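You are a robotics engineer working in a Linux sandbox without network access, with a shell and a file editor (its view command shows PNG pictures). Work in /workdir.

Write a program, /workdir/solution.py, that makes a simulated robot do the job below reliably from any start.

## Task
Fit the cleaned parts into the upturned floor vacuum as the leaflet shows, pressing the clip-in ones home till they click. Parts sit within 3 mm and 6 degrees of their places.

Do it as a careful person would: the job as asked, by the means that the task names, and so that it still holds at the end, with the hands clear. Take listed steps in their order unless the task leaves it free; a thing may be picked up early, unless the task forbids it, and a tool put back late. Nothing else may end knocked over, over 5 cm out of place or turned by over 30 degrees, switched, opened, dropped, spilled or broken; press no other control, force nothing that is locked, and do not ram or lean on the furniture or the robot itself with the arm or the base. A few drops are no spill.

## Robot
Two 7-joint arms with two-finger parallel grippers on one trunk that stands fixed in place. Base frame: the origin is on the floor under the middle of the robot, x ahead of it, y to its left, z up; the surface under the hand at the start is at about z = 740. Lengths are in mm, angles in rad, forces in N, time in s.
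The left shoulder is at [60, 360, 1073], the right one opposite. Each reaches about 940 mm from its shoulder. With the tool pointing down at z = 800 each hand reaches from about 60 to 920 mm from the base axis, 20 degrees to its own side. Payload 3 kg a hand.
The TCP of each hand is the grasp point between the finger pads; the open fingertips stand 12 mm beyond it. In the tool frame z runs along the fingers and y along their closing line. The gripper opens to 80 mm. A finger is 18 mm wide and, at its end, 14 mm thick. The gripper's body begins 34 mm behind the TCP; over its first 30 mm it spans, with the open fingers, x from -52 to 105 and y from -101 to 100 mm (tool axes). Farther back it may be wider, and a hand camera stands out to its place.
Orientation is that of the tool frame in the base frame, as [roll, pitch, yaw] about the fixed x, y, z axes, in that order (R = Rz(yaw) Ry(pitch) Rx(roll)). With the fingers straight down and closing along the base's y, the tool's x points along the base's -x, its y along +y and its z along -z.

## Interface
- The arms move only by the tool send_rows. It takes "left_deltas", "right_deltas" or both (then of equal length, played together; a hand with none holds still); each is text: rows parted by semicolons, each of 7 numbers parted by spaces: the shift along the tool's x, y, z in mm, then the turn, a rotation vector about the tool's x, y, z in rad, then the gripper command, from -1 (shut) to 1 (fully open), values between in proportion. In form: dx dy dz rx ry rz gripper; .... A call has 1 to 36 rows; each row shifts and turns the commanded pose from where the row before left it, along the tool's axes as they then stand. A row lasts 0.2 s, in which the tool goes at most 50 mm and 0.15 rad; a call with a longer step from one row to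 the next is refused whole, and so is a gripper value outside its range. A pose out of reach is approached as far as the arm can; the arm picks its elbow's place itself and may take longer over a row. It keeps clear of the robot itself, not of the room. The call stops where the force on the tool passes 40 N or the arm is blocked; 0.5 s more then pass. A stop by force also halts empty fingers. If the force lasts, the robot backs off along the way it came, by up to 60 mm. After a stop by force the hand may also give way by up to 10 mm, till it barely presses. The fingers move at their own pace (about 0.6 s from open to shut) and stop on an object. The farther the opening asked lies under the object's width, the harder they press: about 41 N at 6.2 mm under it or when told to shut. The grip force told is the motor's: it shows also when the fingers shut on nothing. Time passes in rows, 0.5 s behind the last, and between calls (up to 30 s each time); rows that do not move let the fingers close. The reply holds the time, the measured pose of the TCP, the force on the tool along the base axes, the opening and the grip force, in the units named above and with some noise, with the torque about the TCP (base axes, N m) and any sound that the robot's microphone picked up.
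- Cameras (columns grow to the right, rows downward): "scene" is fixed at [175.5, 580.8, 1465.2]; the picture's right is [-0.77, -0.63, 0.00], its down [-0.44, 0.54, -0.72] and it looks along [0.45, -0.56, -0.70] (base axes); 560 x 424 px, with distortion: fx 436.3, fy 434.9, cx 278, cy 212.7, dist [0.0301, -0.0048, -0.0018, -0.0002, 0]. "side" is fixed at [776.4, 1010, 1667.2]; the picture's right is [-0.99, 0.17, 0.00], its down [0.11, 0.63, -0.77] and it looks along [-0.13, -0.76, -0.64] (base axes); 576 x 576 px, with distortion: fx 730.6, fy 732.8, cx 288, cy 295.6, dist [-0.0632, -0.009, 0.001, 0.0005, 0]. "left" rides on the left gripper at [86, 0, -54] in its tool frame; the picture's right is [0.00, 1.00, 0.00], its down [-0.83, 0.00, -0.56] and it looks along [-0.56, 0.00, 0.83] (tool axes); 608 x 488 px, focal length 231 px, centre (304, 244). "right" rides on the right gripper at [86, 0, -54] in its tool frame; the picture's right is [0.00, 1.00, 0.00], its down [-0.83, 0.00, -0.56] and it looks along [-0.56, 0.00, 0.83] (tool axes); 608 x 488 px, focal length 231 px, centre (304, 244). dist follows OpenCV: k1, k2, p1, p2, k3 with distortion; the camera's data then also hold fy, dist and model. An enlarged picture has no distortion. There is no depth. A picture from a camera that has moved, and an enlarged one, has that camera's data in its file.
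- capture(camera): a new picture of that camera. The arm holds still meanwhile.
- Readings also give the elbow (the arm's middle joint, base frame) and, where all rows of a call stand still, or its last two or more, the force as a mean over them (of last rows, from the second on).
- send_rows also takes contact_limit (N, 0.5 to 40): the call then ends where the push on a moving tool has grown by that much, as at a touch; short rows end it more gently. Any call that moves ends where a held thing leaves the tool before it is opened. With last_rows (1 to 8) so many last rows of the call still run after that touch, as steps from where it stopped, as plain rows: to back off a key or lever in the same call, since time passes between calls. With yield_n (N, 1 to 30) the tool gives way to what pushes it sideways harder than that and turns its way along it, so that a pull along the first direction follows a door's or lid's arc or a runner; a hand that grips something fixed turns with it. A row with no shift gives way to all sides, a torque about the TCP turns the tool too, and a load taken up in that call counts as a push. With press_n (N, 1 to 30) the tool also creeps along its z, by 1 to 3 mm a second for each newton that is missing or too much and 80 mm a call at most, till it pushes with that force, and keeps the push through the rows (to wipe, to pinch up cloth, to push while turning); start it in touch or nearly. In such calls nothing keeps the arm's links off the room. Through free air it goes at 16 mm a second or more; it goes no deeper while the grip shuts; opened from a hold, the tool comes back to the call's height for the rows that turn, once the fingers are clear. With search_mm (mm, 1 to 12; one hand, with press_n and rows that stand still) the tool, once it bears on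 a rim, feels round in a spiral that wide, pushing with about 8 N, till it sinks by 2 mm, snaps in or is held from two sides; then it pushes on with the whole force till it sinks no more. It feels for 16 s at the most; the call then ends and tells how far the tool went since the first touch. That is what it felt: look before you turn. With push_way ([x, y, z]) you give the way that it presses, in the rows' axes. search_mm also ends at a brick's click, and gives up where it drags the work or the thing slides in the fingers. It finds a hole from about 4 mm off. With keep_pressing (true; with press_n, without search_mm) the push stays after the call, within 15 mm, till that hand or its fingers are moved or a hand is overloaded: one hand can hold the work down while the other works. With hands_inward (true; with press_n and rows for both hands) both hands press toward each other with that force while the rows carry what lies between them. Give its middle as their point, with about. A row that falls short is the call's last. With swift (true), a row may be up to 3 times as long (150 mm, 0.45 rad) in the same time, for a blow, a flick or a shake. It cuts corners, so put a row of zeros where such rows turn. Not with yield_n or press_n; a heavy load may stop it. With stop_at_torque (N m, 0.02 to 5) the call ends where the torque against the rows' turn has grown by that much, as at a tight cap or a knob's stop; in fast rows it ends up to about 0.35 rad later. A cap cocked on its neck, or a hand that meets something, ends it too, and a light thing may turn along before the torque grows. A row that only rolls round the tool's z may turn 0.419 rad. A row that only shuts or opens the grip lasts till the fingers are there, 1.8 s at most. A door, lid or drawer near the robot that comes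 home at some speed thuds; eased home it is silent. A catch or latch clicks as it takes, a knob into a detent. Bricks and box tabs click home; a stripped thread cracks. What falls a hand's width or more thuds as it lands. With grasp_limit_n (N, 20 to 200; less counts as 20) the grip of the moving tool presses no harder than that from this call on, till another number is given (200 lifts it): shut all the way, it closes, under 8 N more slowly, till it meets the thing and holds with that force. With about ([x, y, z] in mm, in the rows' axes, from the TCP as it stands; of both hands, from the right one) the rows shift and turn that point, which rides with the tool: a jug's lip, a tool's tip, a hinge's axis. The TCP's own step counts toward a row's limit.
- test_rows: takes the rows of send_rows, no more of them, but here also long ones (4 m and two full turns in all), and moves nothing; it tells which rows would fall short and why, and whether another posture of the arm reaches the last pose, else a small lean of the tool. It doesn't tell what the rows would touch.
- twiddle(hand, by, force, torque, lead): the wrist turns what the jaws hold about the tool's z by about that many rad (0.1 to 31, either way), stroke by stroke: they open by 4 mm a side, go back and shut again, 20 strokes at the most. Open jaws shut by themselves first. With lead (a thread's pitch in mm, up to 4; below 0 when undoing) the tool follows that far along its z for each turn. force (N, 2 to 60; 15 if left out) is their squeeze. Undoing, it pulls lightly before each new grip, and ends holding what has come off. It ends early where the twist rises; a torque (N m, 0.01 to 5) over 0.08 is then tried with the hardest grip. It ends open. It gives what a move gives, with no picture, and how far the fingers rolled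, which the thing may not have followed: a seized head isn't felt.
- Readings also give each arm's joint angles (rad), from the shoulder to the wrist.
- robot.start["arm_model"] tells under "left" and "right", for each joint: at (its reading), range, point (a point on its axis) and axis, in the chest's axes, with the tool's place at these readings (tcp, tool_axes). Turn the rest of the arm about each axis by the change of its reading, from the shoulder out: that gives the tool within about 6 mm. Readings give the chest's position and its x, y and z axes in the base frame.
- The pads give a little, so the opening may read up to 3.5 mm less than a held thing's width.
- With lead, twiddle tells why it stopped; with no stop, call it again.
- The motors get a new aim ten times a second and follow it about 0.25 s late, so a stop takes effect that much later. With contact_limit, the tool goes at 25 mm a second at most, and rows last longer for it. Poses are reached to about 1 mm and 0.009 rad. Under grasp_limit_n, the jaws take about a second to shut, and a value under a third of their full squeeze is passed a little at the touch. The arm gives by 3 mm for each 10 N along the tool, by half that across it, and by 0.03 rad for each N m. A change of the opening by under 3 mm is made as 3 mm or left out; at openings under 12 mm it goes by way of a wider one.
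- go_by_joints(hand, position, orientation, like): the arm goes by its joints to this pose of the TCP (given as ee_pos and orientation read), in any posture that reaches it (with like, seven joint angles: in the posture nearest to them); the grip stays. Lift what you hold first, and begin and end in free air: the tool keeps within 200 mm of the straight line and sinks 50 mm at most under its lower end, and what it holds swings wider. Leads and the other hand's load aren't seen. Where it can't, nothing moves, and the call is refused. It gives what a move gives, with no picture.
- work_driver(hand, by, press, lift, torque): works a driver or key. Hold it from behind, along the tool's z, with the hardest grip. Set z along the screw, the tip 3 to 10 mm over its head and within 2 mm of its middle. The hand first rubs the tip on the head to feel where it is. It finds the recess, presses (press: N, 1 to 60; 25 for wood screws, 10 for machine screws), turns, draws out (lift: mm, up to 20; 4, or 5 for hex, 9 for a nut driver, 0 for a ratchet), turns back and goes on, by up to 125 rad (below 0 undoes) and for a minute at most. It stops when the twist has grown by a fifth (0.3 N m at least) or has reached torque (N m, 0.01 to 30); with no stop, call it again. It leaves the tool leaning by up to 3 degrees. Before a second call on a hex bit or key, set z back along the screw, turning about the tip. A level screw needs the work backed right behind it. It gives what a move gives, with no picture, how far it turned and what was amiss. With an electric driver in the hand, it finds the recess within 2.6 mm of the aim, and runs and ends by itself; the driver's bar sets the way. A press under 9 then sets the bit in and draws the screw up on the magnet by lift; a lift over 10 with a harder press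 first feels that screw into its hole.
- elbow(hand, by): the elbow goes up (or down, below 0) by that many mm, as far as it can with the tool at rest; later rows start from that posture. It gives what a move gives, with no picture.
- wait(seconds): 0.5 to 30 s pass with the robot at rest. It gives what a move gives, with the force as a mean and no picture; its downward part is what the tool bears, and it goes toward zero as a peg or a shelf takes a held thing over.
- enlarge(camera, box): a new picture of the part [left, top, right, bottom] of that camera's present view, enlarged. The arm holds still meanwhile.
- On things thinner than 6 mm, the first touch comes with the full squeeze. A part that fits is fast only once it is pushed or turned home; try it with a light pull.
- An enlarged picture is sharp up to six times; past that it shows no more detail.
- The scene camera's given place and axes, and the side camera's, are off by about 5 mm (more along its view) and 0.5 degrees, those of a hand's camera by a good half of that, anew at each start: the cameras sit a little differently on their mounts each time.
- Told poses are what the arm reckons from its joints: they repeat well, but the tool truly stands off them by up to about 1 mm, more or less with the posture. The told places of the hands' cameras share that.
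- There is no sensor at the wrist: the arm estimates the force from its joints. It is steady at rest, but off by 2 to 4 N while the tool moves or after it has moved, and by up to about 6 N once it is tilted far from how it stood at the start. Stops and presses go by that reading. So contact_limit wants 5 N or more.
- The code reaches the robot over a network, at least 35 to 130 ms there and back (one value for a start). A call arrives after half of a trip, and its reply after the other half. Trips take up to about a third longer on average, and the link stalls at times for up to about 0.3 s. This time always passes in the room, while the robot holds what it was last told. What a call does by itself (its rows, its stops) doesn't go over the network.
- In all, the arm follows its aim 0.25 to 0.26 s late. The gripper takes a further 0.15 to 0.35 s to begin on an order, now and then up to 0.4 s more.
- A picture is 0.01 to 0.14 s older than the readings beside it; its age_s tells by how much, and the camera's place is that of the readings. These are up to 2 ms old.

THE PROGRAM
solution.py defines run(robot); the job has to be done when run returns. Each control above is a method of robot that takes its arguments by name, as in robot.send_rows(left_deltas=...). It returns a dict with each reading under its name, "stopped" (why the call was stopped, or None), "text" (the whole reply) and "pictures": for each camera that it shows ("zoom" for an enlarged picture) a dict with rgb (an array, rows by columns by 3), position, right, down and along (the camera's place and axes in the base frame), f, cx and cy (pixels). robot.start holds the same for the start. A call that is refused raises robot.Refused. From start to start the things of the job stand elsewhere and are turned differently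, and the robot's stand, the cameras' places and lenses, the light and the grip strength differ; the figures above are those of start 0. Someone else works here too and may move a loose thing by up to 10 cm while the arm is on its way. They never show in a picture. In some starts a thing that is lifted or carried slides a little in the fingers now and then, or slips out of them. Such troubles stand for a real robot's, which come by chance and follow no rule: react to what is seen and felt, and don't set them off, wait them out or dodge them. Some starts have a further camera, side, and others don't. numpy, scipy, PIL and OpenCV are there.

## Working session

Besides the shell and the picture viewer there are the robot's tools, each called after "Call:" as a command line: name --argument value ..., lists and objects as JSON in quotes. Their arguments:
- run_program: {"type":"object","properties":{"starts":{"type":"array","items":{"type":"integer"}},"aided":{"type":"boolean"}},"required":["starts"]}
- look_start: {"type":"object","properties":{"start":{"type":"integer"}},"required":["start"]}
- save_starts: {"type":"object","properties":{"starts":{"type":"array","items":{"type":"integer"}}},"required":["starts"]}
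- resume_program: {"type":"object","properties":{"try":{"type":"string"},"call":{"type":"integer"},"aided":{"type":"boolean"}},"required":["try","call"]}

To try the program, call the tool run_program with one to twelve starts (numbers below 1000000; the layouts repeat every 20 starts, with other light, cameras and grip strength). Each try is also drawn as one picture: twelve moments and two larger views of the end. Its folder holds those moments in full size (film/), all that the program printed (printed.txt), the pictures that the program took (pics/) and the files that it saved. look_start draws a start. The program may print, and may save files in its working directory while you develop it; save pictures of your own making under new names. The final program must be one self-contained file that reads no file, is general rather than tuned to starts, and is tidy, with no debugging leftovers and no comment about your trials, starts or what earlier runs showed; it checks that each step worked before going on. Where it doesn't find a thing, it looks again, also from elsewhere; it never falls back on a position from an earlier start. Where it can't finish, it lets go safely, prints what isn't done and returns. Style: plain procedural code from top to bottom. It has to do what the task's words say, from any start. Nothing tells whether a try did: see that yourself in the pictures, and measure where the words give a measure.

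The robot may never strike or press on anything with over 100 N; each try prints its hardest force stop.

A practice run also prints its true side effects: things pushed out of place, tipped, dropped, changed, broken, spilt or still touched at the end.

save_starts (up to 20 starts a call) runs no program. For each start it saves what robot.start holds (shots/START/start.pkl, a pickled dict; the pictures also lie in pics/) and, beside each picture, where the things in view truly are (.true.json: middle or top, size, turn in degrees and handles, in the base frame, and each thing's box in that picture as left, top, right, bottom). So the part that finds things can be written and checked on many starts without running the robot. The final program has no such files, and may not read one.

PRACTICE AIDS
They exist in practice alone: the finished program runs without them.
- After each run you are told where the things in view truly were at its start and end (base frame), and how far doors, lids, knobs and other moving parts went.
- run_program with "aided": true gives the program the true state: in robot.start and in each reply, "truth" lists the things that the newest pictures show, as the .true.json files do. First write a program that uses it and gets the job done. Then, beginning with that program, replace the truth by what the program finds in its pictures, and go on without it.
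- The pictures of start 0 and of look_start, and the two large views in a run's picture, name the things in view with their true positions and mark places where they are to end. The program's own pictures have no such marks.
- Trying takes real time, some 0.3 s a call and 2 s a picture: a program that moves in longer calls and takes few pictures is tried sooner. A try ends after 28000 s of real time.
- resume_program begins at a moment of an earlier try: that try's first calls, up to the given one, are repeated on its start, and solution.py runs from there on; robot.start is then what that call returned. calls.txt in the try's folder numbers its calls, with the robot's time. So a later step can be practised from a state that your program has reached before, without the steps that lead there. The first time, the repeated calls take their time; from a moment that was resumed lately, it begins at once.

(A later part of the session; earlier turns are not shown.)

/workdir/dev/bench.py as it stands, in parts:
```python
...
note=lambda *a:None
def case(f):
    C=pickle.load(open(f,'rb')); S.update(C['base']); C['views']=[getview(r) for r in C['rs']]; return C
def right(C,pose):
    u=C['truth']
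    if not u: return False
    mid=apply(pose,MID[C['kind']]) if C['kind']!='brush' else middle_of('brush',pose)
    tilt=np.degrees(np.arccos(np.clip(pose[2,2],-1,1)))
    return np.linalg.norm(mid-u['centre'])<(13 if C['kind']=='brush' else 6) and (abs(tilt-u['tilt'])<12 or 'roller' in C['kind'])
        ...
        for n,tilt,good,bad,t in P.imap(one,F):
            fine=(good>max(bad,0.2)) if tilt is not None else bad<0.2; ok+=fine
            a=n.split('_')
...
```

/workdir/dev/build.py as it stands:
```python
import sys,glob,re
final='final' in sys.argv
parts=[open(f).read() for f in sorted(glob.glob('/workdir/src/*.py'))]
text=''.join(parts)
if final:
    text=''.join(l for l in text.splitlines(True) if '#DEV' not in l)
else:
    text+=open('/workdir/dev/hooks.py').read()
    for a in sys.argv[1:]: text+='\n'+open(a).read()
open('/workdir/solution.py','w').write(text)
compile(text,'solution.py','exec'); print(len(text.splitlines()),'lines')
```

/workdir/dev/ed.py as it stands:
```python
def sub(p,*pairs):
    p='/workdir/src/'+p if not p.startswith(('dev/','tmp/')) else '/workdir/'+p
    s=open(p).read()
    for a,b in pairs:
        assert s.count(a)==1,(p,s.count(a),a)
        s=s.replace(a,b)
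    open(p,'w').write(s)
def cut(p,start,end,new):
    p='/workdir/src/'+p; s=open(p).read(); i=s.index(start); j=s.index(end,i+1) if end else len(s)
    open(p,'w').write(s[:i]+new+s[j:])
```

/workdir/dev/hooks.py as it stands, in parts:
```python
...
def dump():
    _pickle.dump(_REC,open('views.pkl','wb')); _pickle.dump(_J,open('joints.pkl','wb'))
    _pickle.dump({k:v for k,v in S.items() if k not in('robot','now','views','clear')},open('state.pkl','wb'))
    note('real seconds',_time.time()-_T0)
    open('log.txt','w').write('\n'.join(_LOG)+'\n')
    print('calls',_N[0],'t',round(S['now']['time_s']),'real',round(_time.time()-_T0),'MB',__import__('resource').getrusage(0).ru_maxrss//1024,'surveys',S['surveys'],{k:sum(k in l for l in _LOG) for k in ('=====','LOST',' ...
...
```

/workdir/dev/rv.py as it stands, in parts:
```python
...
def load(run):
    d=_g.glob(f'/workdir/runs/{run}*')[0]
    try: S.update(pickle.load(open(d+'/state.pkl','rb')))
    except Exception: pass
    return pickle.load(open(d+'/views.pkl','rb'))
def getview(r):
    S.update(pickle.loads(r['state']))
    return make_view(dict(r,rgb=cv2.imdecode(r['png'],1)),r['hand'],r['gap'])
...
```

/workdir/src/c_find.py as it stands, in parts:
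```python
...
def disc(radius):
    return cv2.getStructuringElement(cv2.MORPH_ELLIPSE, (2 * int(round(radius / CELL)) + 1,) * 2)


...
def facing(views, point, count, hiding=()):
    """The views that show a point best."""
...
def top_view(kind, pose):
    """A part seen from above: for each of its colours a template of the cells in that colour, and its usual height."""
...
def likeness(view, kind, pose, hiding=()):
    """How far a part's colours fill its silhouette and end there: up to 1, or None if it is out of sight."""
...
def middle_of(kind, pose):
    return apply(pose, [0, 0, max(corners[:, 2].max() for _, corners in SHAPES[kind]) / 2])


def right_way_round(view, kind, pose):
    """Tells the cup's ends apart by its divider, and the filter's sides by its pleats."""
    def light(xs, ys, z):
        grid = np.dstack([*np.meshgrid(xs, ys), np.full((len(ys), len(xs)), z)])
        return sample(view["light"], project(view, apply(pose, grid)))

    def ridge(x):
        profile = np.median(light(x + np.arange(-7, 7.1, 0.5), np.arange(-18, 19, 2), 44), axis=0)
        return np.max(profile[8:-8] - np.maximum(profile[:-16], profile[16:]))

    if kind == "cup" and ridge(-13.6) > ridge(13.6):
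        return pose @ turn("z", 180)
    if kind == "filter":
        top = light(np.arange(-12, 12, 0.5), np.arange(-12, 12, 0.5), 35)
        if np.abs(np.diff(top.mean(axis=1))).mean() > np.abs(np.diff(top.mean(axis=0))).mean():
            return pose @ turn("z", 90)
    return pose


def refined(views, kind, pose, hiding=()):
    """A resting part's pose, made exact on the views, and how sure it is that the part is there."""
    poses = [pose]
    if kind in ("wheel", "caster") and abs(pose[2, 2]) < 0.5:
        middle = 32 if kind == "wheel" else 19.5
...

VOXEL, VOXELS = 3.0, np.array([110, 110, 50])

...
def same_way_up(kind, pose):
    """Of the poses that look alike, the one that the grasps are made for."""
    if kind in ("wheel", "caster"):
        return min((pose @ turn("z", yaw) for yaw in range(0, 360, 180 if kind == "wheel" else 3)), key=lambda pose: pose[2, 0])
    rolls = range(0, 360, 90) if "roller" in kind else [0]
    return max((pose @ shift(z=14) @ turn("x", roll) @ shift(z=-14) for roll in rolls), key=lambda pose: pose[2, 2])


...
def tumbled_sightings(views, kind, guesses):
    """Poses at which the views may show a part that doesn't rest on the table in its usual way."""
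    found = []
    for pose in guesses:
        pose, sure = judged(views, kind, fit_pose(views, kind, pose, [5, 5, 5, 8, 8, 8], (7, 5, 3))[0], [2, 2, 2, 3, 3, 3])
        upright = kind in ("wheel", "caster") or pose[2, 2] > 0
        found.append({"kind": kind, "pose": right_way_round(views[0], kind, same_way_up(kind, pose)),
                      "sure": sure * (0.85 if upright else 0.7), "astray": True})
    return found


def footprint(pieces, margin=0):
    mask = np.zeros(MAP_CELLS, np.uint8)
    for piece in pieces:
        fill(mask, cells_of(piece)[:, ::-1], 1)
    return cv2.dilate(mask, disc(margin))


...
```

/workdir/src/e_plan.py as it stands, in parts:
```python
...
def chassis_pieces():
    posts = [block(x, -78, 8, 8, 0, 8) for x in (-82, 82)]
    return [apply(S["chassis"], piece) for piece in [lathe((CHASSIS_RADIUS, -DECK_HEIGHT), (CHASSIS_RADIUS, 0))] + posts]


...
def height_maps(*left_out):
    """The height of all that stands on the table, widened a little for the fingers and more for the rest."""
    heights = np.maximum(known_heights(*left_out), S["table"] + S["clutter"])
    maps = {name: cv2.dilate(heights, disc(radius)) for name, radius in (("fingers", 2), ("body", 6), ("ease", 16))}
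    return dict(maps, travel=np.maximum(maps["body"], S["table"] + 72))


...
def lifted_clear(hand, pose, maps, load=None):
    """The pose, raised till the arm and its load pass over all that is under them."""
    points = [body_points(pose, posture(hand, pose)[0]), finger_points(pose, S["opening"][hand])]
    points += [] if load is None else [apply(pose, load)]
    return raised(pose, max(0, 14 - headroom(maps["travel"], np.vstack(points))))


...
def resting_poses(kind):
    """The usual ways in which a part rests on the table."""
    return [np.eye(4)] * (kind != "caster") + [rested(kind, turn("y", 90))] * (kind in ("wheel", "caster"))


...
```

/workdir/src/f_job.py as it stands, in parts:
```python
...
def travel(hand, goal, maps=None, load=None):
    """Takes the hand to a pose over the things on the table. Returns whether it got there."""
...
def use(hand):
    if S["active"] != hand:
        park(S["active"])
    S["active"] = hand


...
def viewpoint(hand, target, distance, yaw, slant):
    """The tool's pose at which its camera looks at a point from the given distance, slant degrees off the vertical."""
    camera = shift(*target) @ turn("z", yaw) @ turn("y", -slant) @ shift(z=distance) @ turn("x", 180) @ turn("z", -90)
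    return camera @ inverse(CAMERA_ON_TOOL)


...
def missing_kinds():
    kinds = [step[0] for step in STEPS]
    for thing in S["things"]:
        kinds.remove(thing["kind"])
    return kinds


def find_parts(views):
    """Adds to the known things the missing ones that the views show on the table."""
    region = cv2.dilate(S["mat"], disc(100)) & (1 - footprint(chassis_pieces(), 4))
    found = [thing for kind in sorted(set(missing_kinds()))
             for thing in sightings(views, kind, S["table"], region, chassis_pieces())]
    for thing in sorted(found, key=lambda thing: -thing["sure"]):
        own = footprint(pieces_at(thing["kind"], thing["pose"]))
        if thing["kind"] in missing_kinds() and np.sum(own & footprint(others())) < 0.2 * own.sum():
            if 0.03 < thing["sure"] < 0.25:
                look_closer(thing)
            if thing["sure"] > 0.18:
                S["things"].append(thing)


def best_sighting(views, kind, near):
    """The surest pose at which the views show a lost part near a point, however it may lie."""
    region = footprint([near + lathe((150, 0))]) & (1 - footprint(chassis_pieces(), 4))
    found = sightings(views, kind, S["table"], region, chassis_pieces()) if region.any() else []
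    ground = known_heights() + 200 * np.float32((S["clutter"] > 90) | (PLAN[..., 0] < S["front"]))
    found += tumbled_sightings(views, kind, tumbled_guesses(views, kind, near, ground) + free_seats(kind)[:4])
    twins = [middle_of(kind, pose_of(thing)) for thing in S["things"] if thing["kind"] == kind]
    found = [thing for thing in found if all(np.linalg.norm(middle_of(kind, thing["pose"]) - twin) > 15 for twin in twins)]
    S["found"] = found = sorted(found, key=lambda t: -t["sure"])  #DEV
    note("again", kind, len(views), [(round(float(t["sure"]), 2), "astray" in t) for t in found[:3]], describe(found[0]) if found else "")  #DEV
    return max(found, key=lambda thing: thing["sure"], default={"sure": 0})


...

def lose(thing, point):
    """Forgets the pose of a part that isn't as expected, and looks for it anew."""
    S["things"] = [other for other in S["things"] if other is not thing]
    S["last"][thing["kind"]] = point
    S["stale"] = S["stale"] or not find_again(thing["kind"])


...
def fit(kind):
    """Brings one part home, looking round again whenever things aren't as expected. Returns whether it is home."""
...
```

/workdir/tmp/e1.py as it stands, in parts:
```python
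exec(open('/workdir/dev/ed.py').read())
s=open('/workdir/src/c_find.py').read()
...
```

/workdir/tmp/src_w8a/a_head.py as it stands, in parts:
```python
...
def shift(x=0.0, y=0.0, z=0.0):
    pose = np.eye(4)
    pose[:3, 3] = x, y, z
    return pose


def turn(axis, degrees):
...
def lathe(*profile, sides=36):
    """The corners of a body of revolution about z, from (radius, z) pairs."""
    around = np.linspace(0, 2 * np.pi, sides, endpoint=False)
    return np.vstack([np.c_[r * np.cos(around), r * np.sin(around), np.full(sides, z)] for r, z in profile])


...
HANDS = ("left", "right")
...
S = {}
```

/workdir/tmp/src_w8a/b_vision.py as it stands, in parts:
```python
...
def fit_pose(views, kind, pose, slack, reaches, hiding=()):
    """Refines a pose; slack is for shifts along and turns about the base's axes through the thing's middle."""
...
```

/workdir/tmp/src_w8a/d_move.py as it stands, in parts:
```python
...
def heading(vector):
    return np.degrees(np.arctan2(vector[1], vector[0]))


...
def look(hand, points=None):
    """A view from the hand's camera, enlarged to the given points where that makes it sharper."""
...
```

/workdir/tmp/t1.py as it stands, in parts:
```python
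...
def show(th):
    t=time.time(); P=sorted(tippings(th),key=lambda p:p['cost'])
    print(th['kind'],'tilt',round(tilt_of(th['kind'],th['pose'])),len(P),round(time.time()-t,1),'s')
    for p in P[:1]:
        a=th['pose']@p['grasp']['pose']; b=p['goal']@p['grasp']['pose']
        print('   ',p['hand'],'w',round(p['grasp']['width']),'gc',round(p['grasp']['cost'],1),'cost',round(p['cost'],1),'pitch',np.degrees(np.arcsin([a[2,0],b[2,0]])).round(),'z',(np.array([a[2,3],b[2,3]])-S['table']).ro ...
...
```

View /workdir/tmp/a.png

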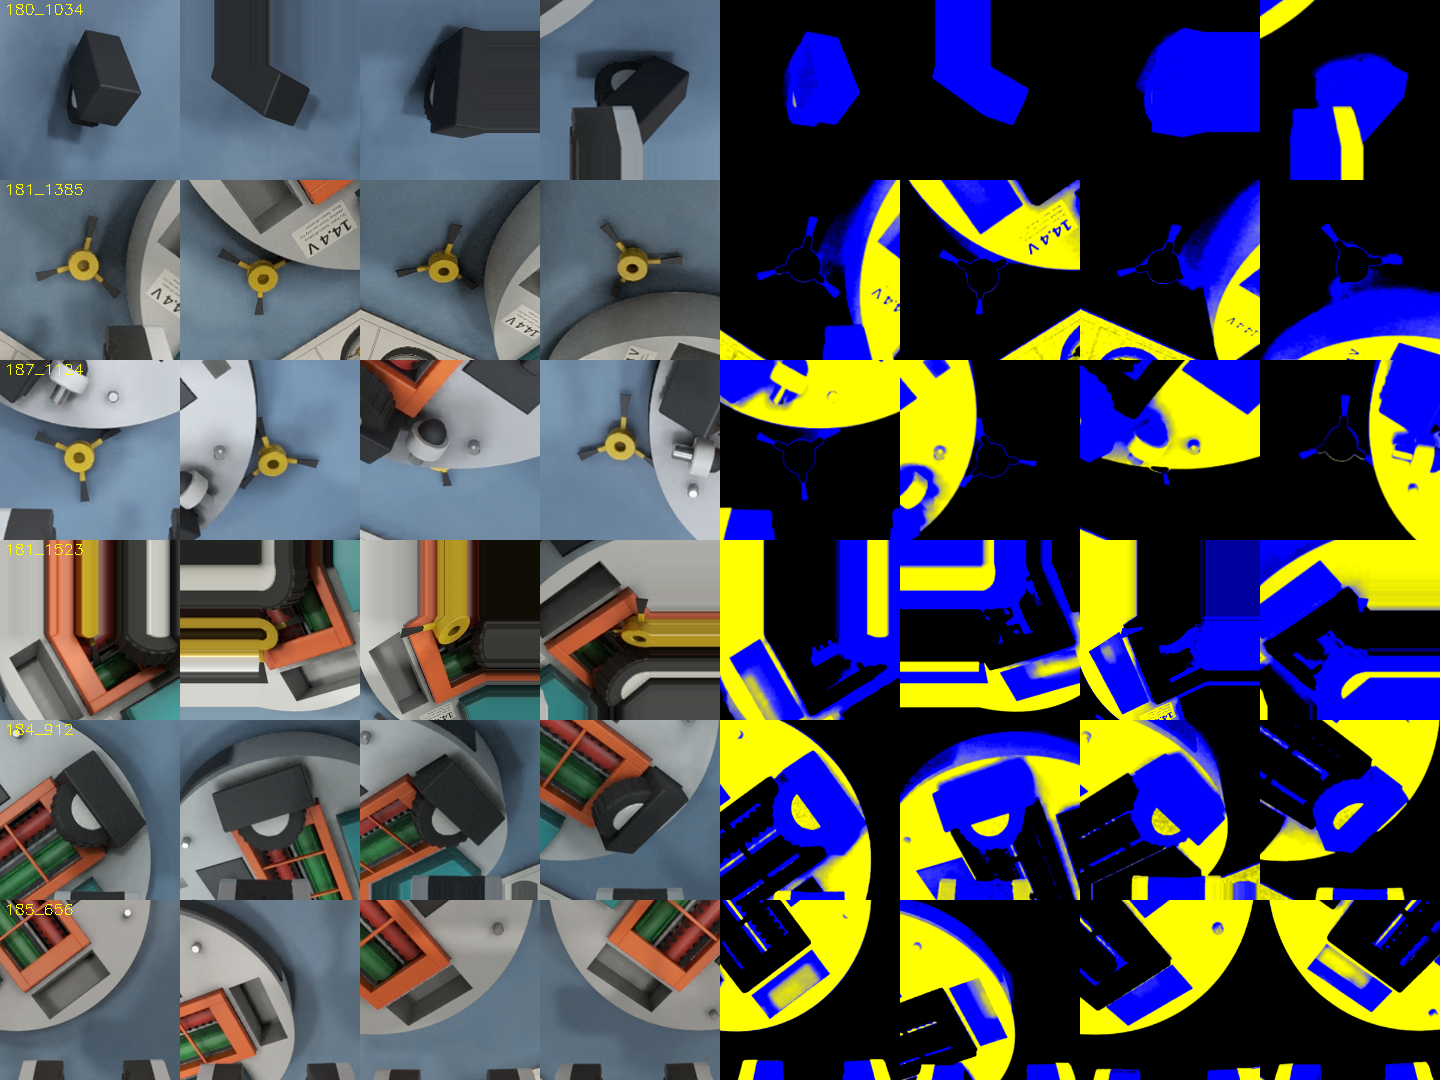

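```bash
cd /workdir; cat > tmp/b3.py <<'E'
CASEONLY=1
exec(open('/workdir/dev/bench.py').read())
def d(n):
    C=case(_g.glob(f'/workdir/tmp/bench/*{n}.pkl')[0]); k=C['kind']; best_sighting(C['views'],k,C['near']); out=[n]
    for t in S['found'][:2]:
        p,s,w=fit_pose(C['views'],k,t['pose'],[2,2,2,3,3,3],(1.2,))
        out.append(f"  {right(C,t['pose'])} sure {t['sure']:.2f} sup {s:.2f} weak {w:.2f} like {[None if x is None else round(x,2) for x in (likeness(v,k,t['pose']) for v in C['views'])]} at {middle_of(k,t['pose']).round()} tilt {np.degrees(np.arccos(t['pose'][2,2])):.0f} true {C['truth'] and (np.round(C['truth']['centre']),C['truth']['tilt'])}")
    return '\n'.join(out)
with mp.Pool(2) as P:
    for r in P.imap(d,sys.argv[1:]): print(r)
E
OMP_NUM_THREADS=1 python3 tmp/b3.py 184_912 184_531 185_937 185_656 181_1024 185_1587 180_1322
```

```text
184_912
  True sure 0.16 sup 0.69 weak 0.27 like [0.44, 0.33, 0.35, 0.6] at [496.  33. 813.] tilt 61 true (array([497.,  34., 812.]), 61)
  True sure 0.16 sup 0.70 weak 0.27 like [0.44, 0.33, 0.36, 0.6] at [496.  33. 813.] tilt 61 true (array([497.,  34., 812.]), 61)
184_531
  True sure 0.14 sup 0.63 weak 0.16 like [0.42, 0.63, 0.5, 0.51] at [495.  68. 829.] tilt 1 true (array([496.,  68., 828.]), 0)
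  True sure 0.14 sup 0.63 weak 0.15 like [0.42, 0.64, 0.51, 0.51] at [495.  68. 829.] tilt 0 true (array([496.,  68., 828.]), 0)
185_937
  True sure 0.15 sup 0.63 weak 0.26 like [0.45, 0.55, 0.5, 0.28] at [332.  81. 822.] tilt 44 true (array([332.,  80., 822.]), 44)
  True sure 0.15 sup 0.62 weak 0.26 like [0.45, 0.55, 0.5, 0.28] at [332.  81. 822.] tilt 44 true (array([332.,  80., 822.]), 44)
185_656
  False sure 0.40 sup 0.62 weak 0.40 like [0.82, 0.91, 0.91, 0.91] at [700. 290. 757.] tilt 90 true None
  False sure 0.37 sup 0.61 weak 0.42 like [0.82, 0.91, 0.92, 0.93] at [700. 290. 758.] tilt 91 true None
181_1024
  False sure 0.34 sup 0.64 weak 0.47 like [0.81, 0.74, 0.6, 0.67] at [411. 162. 811.] tilt 42 true (array([410., 163., 810.]), 61)
  True sure 0.32 sup 0.64 weak 0.47 like [0.81, 0.73, 0.68, 0.63] at [411. 164. 811.] tilt 63 true (array([410., 163., 810.]), 61)
185_1587
  True sure 0.17 sup 0.43 weak 0.14 like [0.76, 0.77, 0.75, 0.8] at [415. 152. 809.] tilt 3 true (array([418., 159., 808.]), 3)
  True sure 0.17 sup 0.43 weak 0.16 like [0.76, 0.77, 0.75, 0.8] at [415. 152. 809.] tilt 4 true (array([418., 159., 808.]), 3)
180_1322
  False sure 0.06 sup 0.10 weak 0.08 like [None, 0.49, 1.0, 1.0] at [371.  13. 798.] tilt 132 true (array([606., -55., 813.]), 126)
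  False sure 0.05 sup 0.16 weak 0.04 like [None, 0.49, 1.0, 0.5] at [387.  15. 799.] tilt 138 true (array([606., -55., 813.]), 126)
```

```bash
cd /workdir; cat > tmp/b4.py <<'E'
CASEONLY=1
exec(open('/workdir/dev/bench.py').read())
def d(f):
    C=case(f); k=C['kind']; best_sighting(C['views'],k,C['near']); out=[]
    for t in S['found']:
        if 'astray' not in t: continue
        p,s,w=fit_pose(C['views'],k,t['pose'],[2,2,2,3,3,3],(1.2,))
        L=[x for x in (likeness(v,k,t['pose']) for v in C['views']) if x is not None]
        dist=np.linalg.norm(middle_of(k,t['pose'])-C['truth']['centre']) if C['truth'] else 999
        out.append((os.path.basename(f)[:-4],k,bool(right(C,t['pose'])),dist,t['sure'],s,w,np.mean(L or [0]),len(L)))
    return out
F=sorted(_g.glob('/workdir/tmp/bench/*.pkl'))
with mp.Pool(2) as P: A=sum(P.map(d,F),[])
pickle.dump(A,open('/workdir/tmp/feat.pkl','wb'))
E
OMP_NUM_THREADS=1 timeout 570 python3 tmp/b4.py; cat > tmp/b5.py <<'E'
import pickle,numpy as np
A=pickle.load(open('/workdir/tmp/feat.pkl','rb'))
A=[a for a in A if '185_656' not in a[0]]
fs={'now':lambda s,w,l,n:l*(s*w)**.5,'l*s':lambda s,w,l,n:l*s,'l s^.75 w^.25':lambda s,w,l,n:l*s**.75*w**.25,'l s s':lambda s,w,l,n:l*s*s,'l s n':lambda s,w,l,n:l*s*n/4}
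for nm,f in fs.items():
    print(nm)
    for k in ('wheel','caster','brush'):
        good={};bad={}
        for c,kk,r,d,sure,s,w,l,n in A:
            if kk!=k: continue
            v=f(s,w,l,n)
            if r and c.startswith('deck'): good[c]=max(good.get(c,0),v)
            if d>25: bad[c]=max(bad.get(c,0),v)
        print('  ',k,'good',np.round(sorted(good.values())[:6],2),'far false',np.round(sorted(bad.values())[::-1][:6],2))
E
python3 tmp/b5.py
```

```text
now
   wheel good [0.16 0.18 0.19 0.25 0.28 0.33] far false [0.76 0.21 0.14 0.14 0.13 0.12]
   caster good [0.39 0.42 0.42 0.44] far false [0.23 0.19 0.19 0.16 0.15 0.15]
   brush good [0.21 0.3  0.36 0.36 0.36 0.37] far false [0.01 0.   0.   0.   0.   0.  ]
l*s
   wheel good [0.28 0.3  0.32 0.36 0.38 0.4 ] far false [0.84 0.34 0.22 0.21 0.2  0.18]
   caster good [0.46 0.47 0.49 0.49] far false [0.31 0.23 0.22 0.21 0.18 0.17]
   brush good [0.33 0.54 0.55 0.55 0.59 0.6 ] far false [0.01 0.   0.   0.   0.   0.  ]
l s^.75 w^.25
   wheel good [0.22 0.23 0.24 0.3  0.35 0.36] far false [0.8  0.27 0.18 0.16 0.16 0.15]
   caster good [0.42 0.44 0.45 0.47] far false [0.27 0.21 0.21 0.18 0.16 0.16]
   brush good [0.26 0.41 0.44 0.45 0.46 0.48] far false [0.01 0.   0.   0.   0.   0.  ]
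l s s
   wheel good [0.17 0.2  0.21 0.25 0.27 0.3 ] far false [0.77 0.27 0.17 0.16 0.14 0.13]
   caster good [0.29 0.35 0.38 0.42] far false [0.15 0.1  0.09 0.08 0.07 0.06]
   brush good [0.15 0.35 0.36 0.37 0.43 0.44] far false [0. 0. 0. 0. 0. 0.]
l s n
   wheel good [0.28 0.3  0.32 0.36 0.38 0.4 ] far false [0.84 0.34 0.22 0.21 0.2  0.18]
   caster good [0.46 0.47 0.49 0.49] far false [0.23 0.23 0.22 0.21 0.18 0.17]
   brush good [0.33 0.54 0.55 0.55 0.59 0.6 ] far false [0.01 0.   0.   0.   0.   0.  ]
```

```bash
cd /workdir; cat dev/ed.py; grep -n "refined(\|judged(\|sightings(\|guesses_for(\|find_again(\|own_colours" src/*.py | cut -c1-150
```

```text
def sub(p,*pairs):
    p='/workdir/src/'+p if not p.startswith(('dev/','tmp/')) else '/workdir/'+p
    s=open(p).read()
    for a,b in pairs:
        assert s.count(a)==1,(p,s.count(a),a)
        s=s.replace(a,b)
    open(p,'w').write(s)
def cut(p,start,end,new):
    p='/workdir/src/'+p; s=open(p).read(); i=s.index(start); j=s.index(end,i+1) if end else len(s)
    open(p,'w').write(s[:i]+new+s[j:])
src/c_find.py:107:def guesses_for(views, kind, rest, floor, region, hiding):
src/c_find.py:149:def own_colours(view, kind):
src/c_find.py:193:def refined(views, kind, pose, hiding=()):
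src/c_find.py:200:    return max((judged(views, kind, right_way_round(views[0], kind, pose), [3, 3, .1, .01, .01, 3], hiding) for pose in poses),
src/c_find.py:204:def judged(views, kind, pose, slack, hiding=()):
src/c_find.py:210:def sightings(views, kind, floor, region, hiding):
src/c_find.py:214:        for pose in guesses_for(views, kind, rest, floor, region, hiding):
src/c_find.py:217:                pose, sure = refined(near, kind, pose, hiding)
src/c_find.py:306:def tumbled_sightings(views, kind, guesses):
src/c_find.py:310:        pose, sure = judged(views, kind, fit_pose(views, kind, pose, [5, 5, 5, 8, 8, 8], (7, 5, 3))[0], [2, 2, 2, 3, 3, 3])
src/c_find.py:336:        free |= cv2.dilate(shown if "seat" in thing else shown & (own_colours(view, thing["kind"]) > 0.2), np.ones((5, 5)))
src/f_job.py:85:        thing["pose"], thing["sure"] = refined([view], thing["kind"], thing["pose"], chassis_pieces())
src/f_job.py:100:             for thing in sightings(views, kind, S["table"], region, chassis_pieces())]
src/f_job.py:113:    found = sightings(views, kind, S["table"], region, chassis_pieces()) if region.any() else []
src/f_job.py:115:    found += tumbled_sightings(views, kind, tumbled_guesses(views, kind, near, ground) + free_seats(kind)[:4])
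src/f_job.py:123:def find_again(kind):
src/f_job.py:144:    S["stale"] = S["stale"] or not find_again(thing["kind"])
src/f_job.py:165:        if any([find_again(kind) for kind in missing_kinds() if kind in S["last"]]):
src/f_job.py:199:    pose, sure = refined([look_at(hand, kind, expected)], kind, expected, [] if "astray" in thing else chassis_pieces())
```

```bash
cd /workdir; cp -r src tmp/src_w9a; cat > tmp/e.py <<'E'
exec(open('/workdir/dev/ed.py').read())
sub('c_find.py',
('''def guesses_for(views, kind, rest, floor, region, hiding):
    """The poses in a region of the plan at which a part, resting so on the level `floor`, matches the colours best."""
    templates, height = top_view(kind, rest)
''','''def guesses_for(views, kind, rest, region):
    """The poses in a region of the plan at which a part, resting so on the table, matches the colours best."""
    (templates, height), floor, hiding = top_view(kind, rest), S["table"], chassis_pieces()
'''),
('''    """Tells the cup's ends apart by its divider, and the filter's sides by its pleats."""
''','''    """Tells the cup's ends apart by its divider, the filter's sides by its pleats, a brush's underside by its socket."""
'''),
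('''            return pose @ turn("z", 90)
    return pose
''','''            return pose @ turn("z", 90)
    if kind == "brush" and abs(pose[2, 2]) > 0.7:
        middle, rim = (light(span, span, 16 * (pose[2, 2] > 0)) for span in (np.arange(-2, 2.1), np.array([-4.6, 4.6])))
        S["socket"] = np.median(rim) - np.median(middle)  #DEV
        if (np.median(rim) - np.median(middle) > 0.35) == (pose[2, 2] > 0):
            return pose @ shift(z=16) @ turn("x", 180)
    return pose
'''))
cut('c_find.py','def refined(','VOXEL, VOXELS =','''def refined(views, kind, pose, astray=False):
    """A resting part's pose, made exact on the views, and how sure it is that the part is there."""
    poses, hiding = [pose], [] if astray else chassis_pieces()
    if kind in ("wheel", "caster") and abs(pose[2, 2]) < 0.5:
        middle = 32 if kind == "wheel" else 19.5
        poses.append(pose @ shift(z=middle) @ turn("x", 180) @ shift(z=-middle))
    poses = [fit_pose(views, kind, pose, [6, 6, .01, .01, .01, 8], (7, 5, 3), hiding)[0] for pose in poses]
    return max((judged(views, kind, pose, [3, 3, .1, .01, .01, 3], astray) for pose in poses), key=lambda fit: fit[1])


def judged(views, kind, pose, slack, astray):
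    """The last fit of a pose, and its rating. A part that is astray may lie on the chassis, where some of its edges don't show."""
    hiding = [] if astray else chassis_pieces()
    pose, support, weakest = fit_pose(views, kind, right_way_round(views[0], kind, pose), slack, (3, 2, 1.2), hiding)
    rated = [value for value in (likeness(view, kind, pose, hiding) for view in views) if value is not None]
    return pose, np.mean(rated or [0]) * (0.75 * support if astray else np.sqrt(support * weakest))


def sightings(views, kind, region):
    """Poses at which the views may show a part of this kind resting on the table."""
    found, region = [], region & (1 - footprint(chassis_pieces(), 4))
    for rest in resting_poses(kind) if region.any() else ():
        for pose in guesses_for(views, kind, rest, region):
            near = facing(views, middle_of(kind, pose), 4, chassis_pieces())
            if near:
                pose, sure = refined(near, kind, pose)
                found.append({"kind": kind, "pose": pose, "sure": sure})
    return found


''')
cut('c_find.py','    for pose in guesses:\n        pose, sure = judged','def footprint','''    for pose in guesses:
        pose = fit_pose(views, kind, pose, [5, 5, 5, 8, 8, 8], (7, 5, 3))[0]
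        pose, sure = judged(views, kind, pose, [2, 2, 2, 3, 3, 3], True)
        likely = kind in ("wheel", "caster", "brush") or pose[2, 2] > 0
        found.append({"kind": kind, "pose": same_way_up(kind, pose), "sure": sure * (1 if likely else 0.8), "astray": True})
    return found


''')
sub('f_job.py',
('refined([view], thing["kind"], thing["pose"], chassis_pieces())','refined([view], thing["kind"], thing["pose"])'),
('''    region = cv2.dilate(S["mat"], disc(100)) & (1 - footprint(chassis_pieces(), 4))
    found = [thing for kind in sorted(set(missing_kinds()))
             for thing in sightings(views, kind, S["table"], region, chassis_pieces())]
''','''    found = [thing for kind in sorted(set(missing_kinds())) for thing in sightings(views, kind, cv2.dilate(S["mat"], disc(100)))]
'''),
('''    region = footprint([near + lathe((150, 0))]) & (1 - footprint(chassis_pieces(), 4))
    found = sightings(views, kind, S["table"], region, chassis_pieces()) if region.any() else []
''','''    found = sightings(views, kind, footprint([near + lathe((150, 0))]))
'''),
('''expected, [] if "astray" in thing else chassis_pieces())''','''expected, "astray" in thing)'''),
('''    S["stale"] = S["stale"] or not find_again(thing["kind"])''','''    S["stale"] = S["stale"] or not find_again(thing["kind"], point)'''),
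('''        if any([find_again(kind) for kind in missing_kinds() if kind in S["last"]]):
''','''        lost = [kind for kind in missing_kinds() if kind in S["last"]]
        if any([find_again(kind, S["chassis"][:3, 3]) or find_again(kind, S["last"][kind]) for kind in lost]):
'''))
cut('f_job.py','def find_again(','def lose(','''def views_round(target, radius):
    """Views from several sides of all that lies this near to a point."""
    maps, views = height_maps(), []
    for hand in sorted(HANDS, key=lambda hand: np.linalg.norm(S["shoulder"][hand] - target) + 80 * (hand != S["active"])):
        azimuth = heading(target - S["shoulder"][hand])
        for swing, slant in ((0, 4), (-75, 30), (0, 38), (75, 30), (-40, 22), (40, 22)):
            if len(views) < 4:
                use(hand)
                if travel(hand, lifted_clear(hand, viewpoint(hand, target, 130 + radius, azimuth + swing, slant), maps), maps):
                    views.append(look(hand, target + lathe((radius, -30), (radius, 30))))
    return views


def find_again(kind, near):
    """Looks for a lost part near a point, and again more closely at what may be it. Returns whether it is found."""
    for radius in (150, 100):
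        near = np.r_[near[:2], S["table"] + 40]
        views = views_round(near, radius)
        note("near", kind, near)  #DEV
        best = best_sighting(views, kind, near) if len(views) > 1 else {"sure": 0}
        if not 0.05 < best["sure"] < 0.45:
            break
        near = middle_of(kind, best["pose"])
    if best["sure"] > 0.19:
        S["things"].append(best)
    return best["sure"] > 0.19


''')
sub('dev/bench.py',("max(bad,0.2)","max(bad,0.19)"),("bad<0.2;","bad<0.19;"))
E
python3 tmp/e.py; cat > tmp/so.py <<'E'
# socket cue on upright brushes in surveys/last looks, and on bench cases
CASEONLY=1
exec(open('/workdir/dev/bench.py').read())
for run in ('030_start170','030_start171','030_start172','030_start174','030_start176','034_start180','034_start187'):
    R=load(run); out=[]
    st=[r for r in R if pickle.loads(r['state'])['things']][0]; T=[t for t in pickle.loads(st['state'])['things'] if t['kind']=='brush']
    V=[getview(dict(r,state=st['state'])) for r in R[:12]]
    for t in T:
        for v in facing(V,middle_of('brush',t['pose']),2,chassis_pieces()):
            right_way_round(v,'brush',t['pose']); out.append(round(float(S['socket']),2))
    print(run,out)
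for f in sorted(_g.glob('/workdir/tmp/bench/*brush*.pkl')):
    C=case(f); u=C['truth']; best_sighting(C['views'],'brush',C['near']); t=S['found'][0]; S['socket']=9; right_way_round(C['views'][0],'brush',t['pose'])
    print(os.path.basename(f)[:-4],u['tilt'],'found',round(np.degrees(np.arccos(t['pose'][2,2]))),round(t['sure'],2),'socket',round(float(S['socket']),2),right(C,t['pose']))
E
OMP_NUM_THREADS=1 timeout 570 python3 tmp/so.py
```

```text
030_start170 [0.03, -0.0, 0.0, 0.09]
030_start171 [0.03, 0.07, 0.03, 0.05]
030_start172 [0.05, 0.07, 0.0, 0.05]
030_start174 [0.0, 0.06]
030_start176 [0.01, 0.01, 0.07, 0.1]
034_start180 [0.06, 0.04]
034_start187 [0.01, 0.05, 0.02, 0.1]
deck_brush_034_180_1407 0 found 1 0.41 socket 0.01 True
deck_brush_034_180_1477 0 found 1 0.46 socket 0.0 True
deck_brush_034_181_1186 142 found 144 0.48 socket 1.05 True
deck_brush_034_181_1523 142 found 50 0.31 socket 9.0 False
deck_brush_034_184_1192 0 found 0 0.44 socket 0.01 True
deck_brush_034_185_1507 0 found 2 0.41 socket -0.0 True
deck_brush_034_185_1587 3 found 3 0.25 socket 0.0 True
deck_brush_034_187_1191 171 found 170 0.46 socket 0.64 True
deck_brush_034_187_1227 180 found 179 0.41 socket 0.77 True
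deck_brush_034_189_1312 0 found 0 0.45 socket 0.0 True
table_brush_034_181_1385 180 found 180 0.74 socket 0.82 True
table_brush_034_183_1183 67 found 67 0.37 socket 9.0 True
table_brush_034_183_1223 180 found 180 0.75 socket 1.19 True
table_brush_034_183_1279 0 found 0 0.75 socket -0.0 True
table_brush_034_183_1353 0 found 0 0.51 socket 0.01 True
table_brush_034_184_1270 0 found 0 0.75 socket 0.02 True
table_brush_034_187_1124 180 found 180 0.67 socket 0.86 True
table_brush_034_187_1271 0 found 0 0.71 socket -0.0 True
table_brush_034_189_1385 180 found 180 0.8 socket 1.16 True
table_brush_034_189_1441 0 found 0 0.8 socket 0.01 True
```

```bash
cd /workdir; sed -i 's/^DROP_SEED=.*/DROP_SEED=1; DROPS={8:1,9:1,10:2,11:1,12:1}/' dev/drop2.py; python3 dev/build.py dev/drop2.py
```

```text
1976 lines
```

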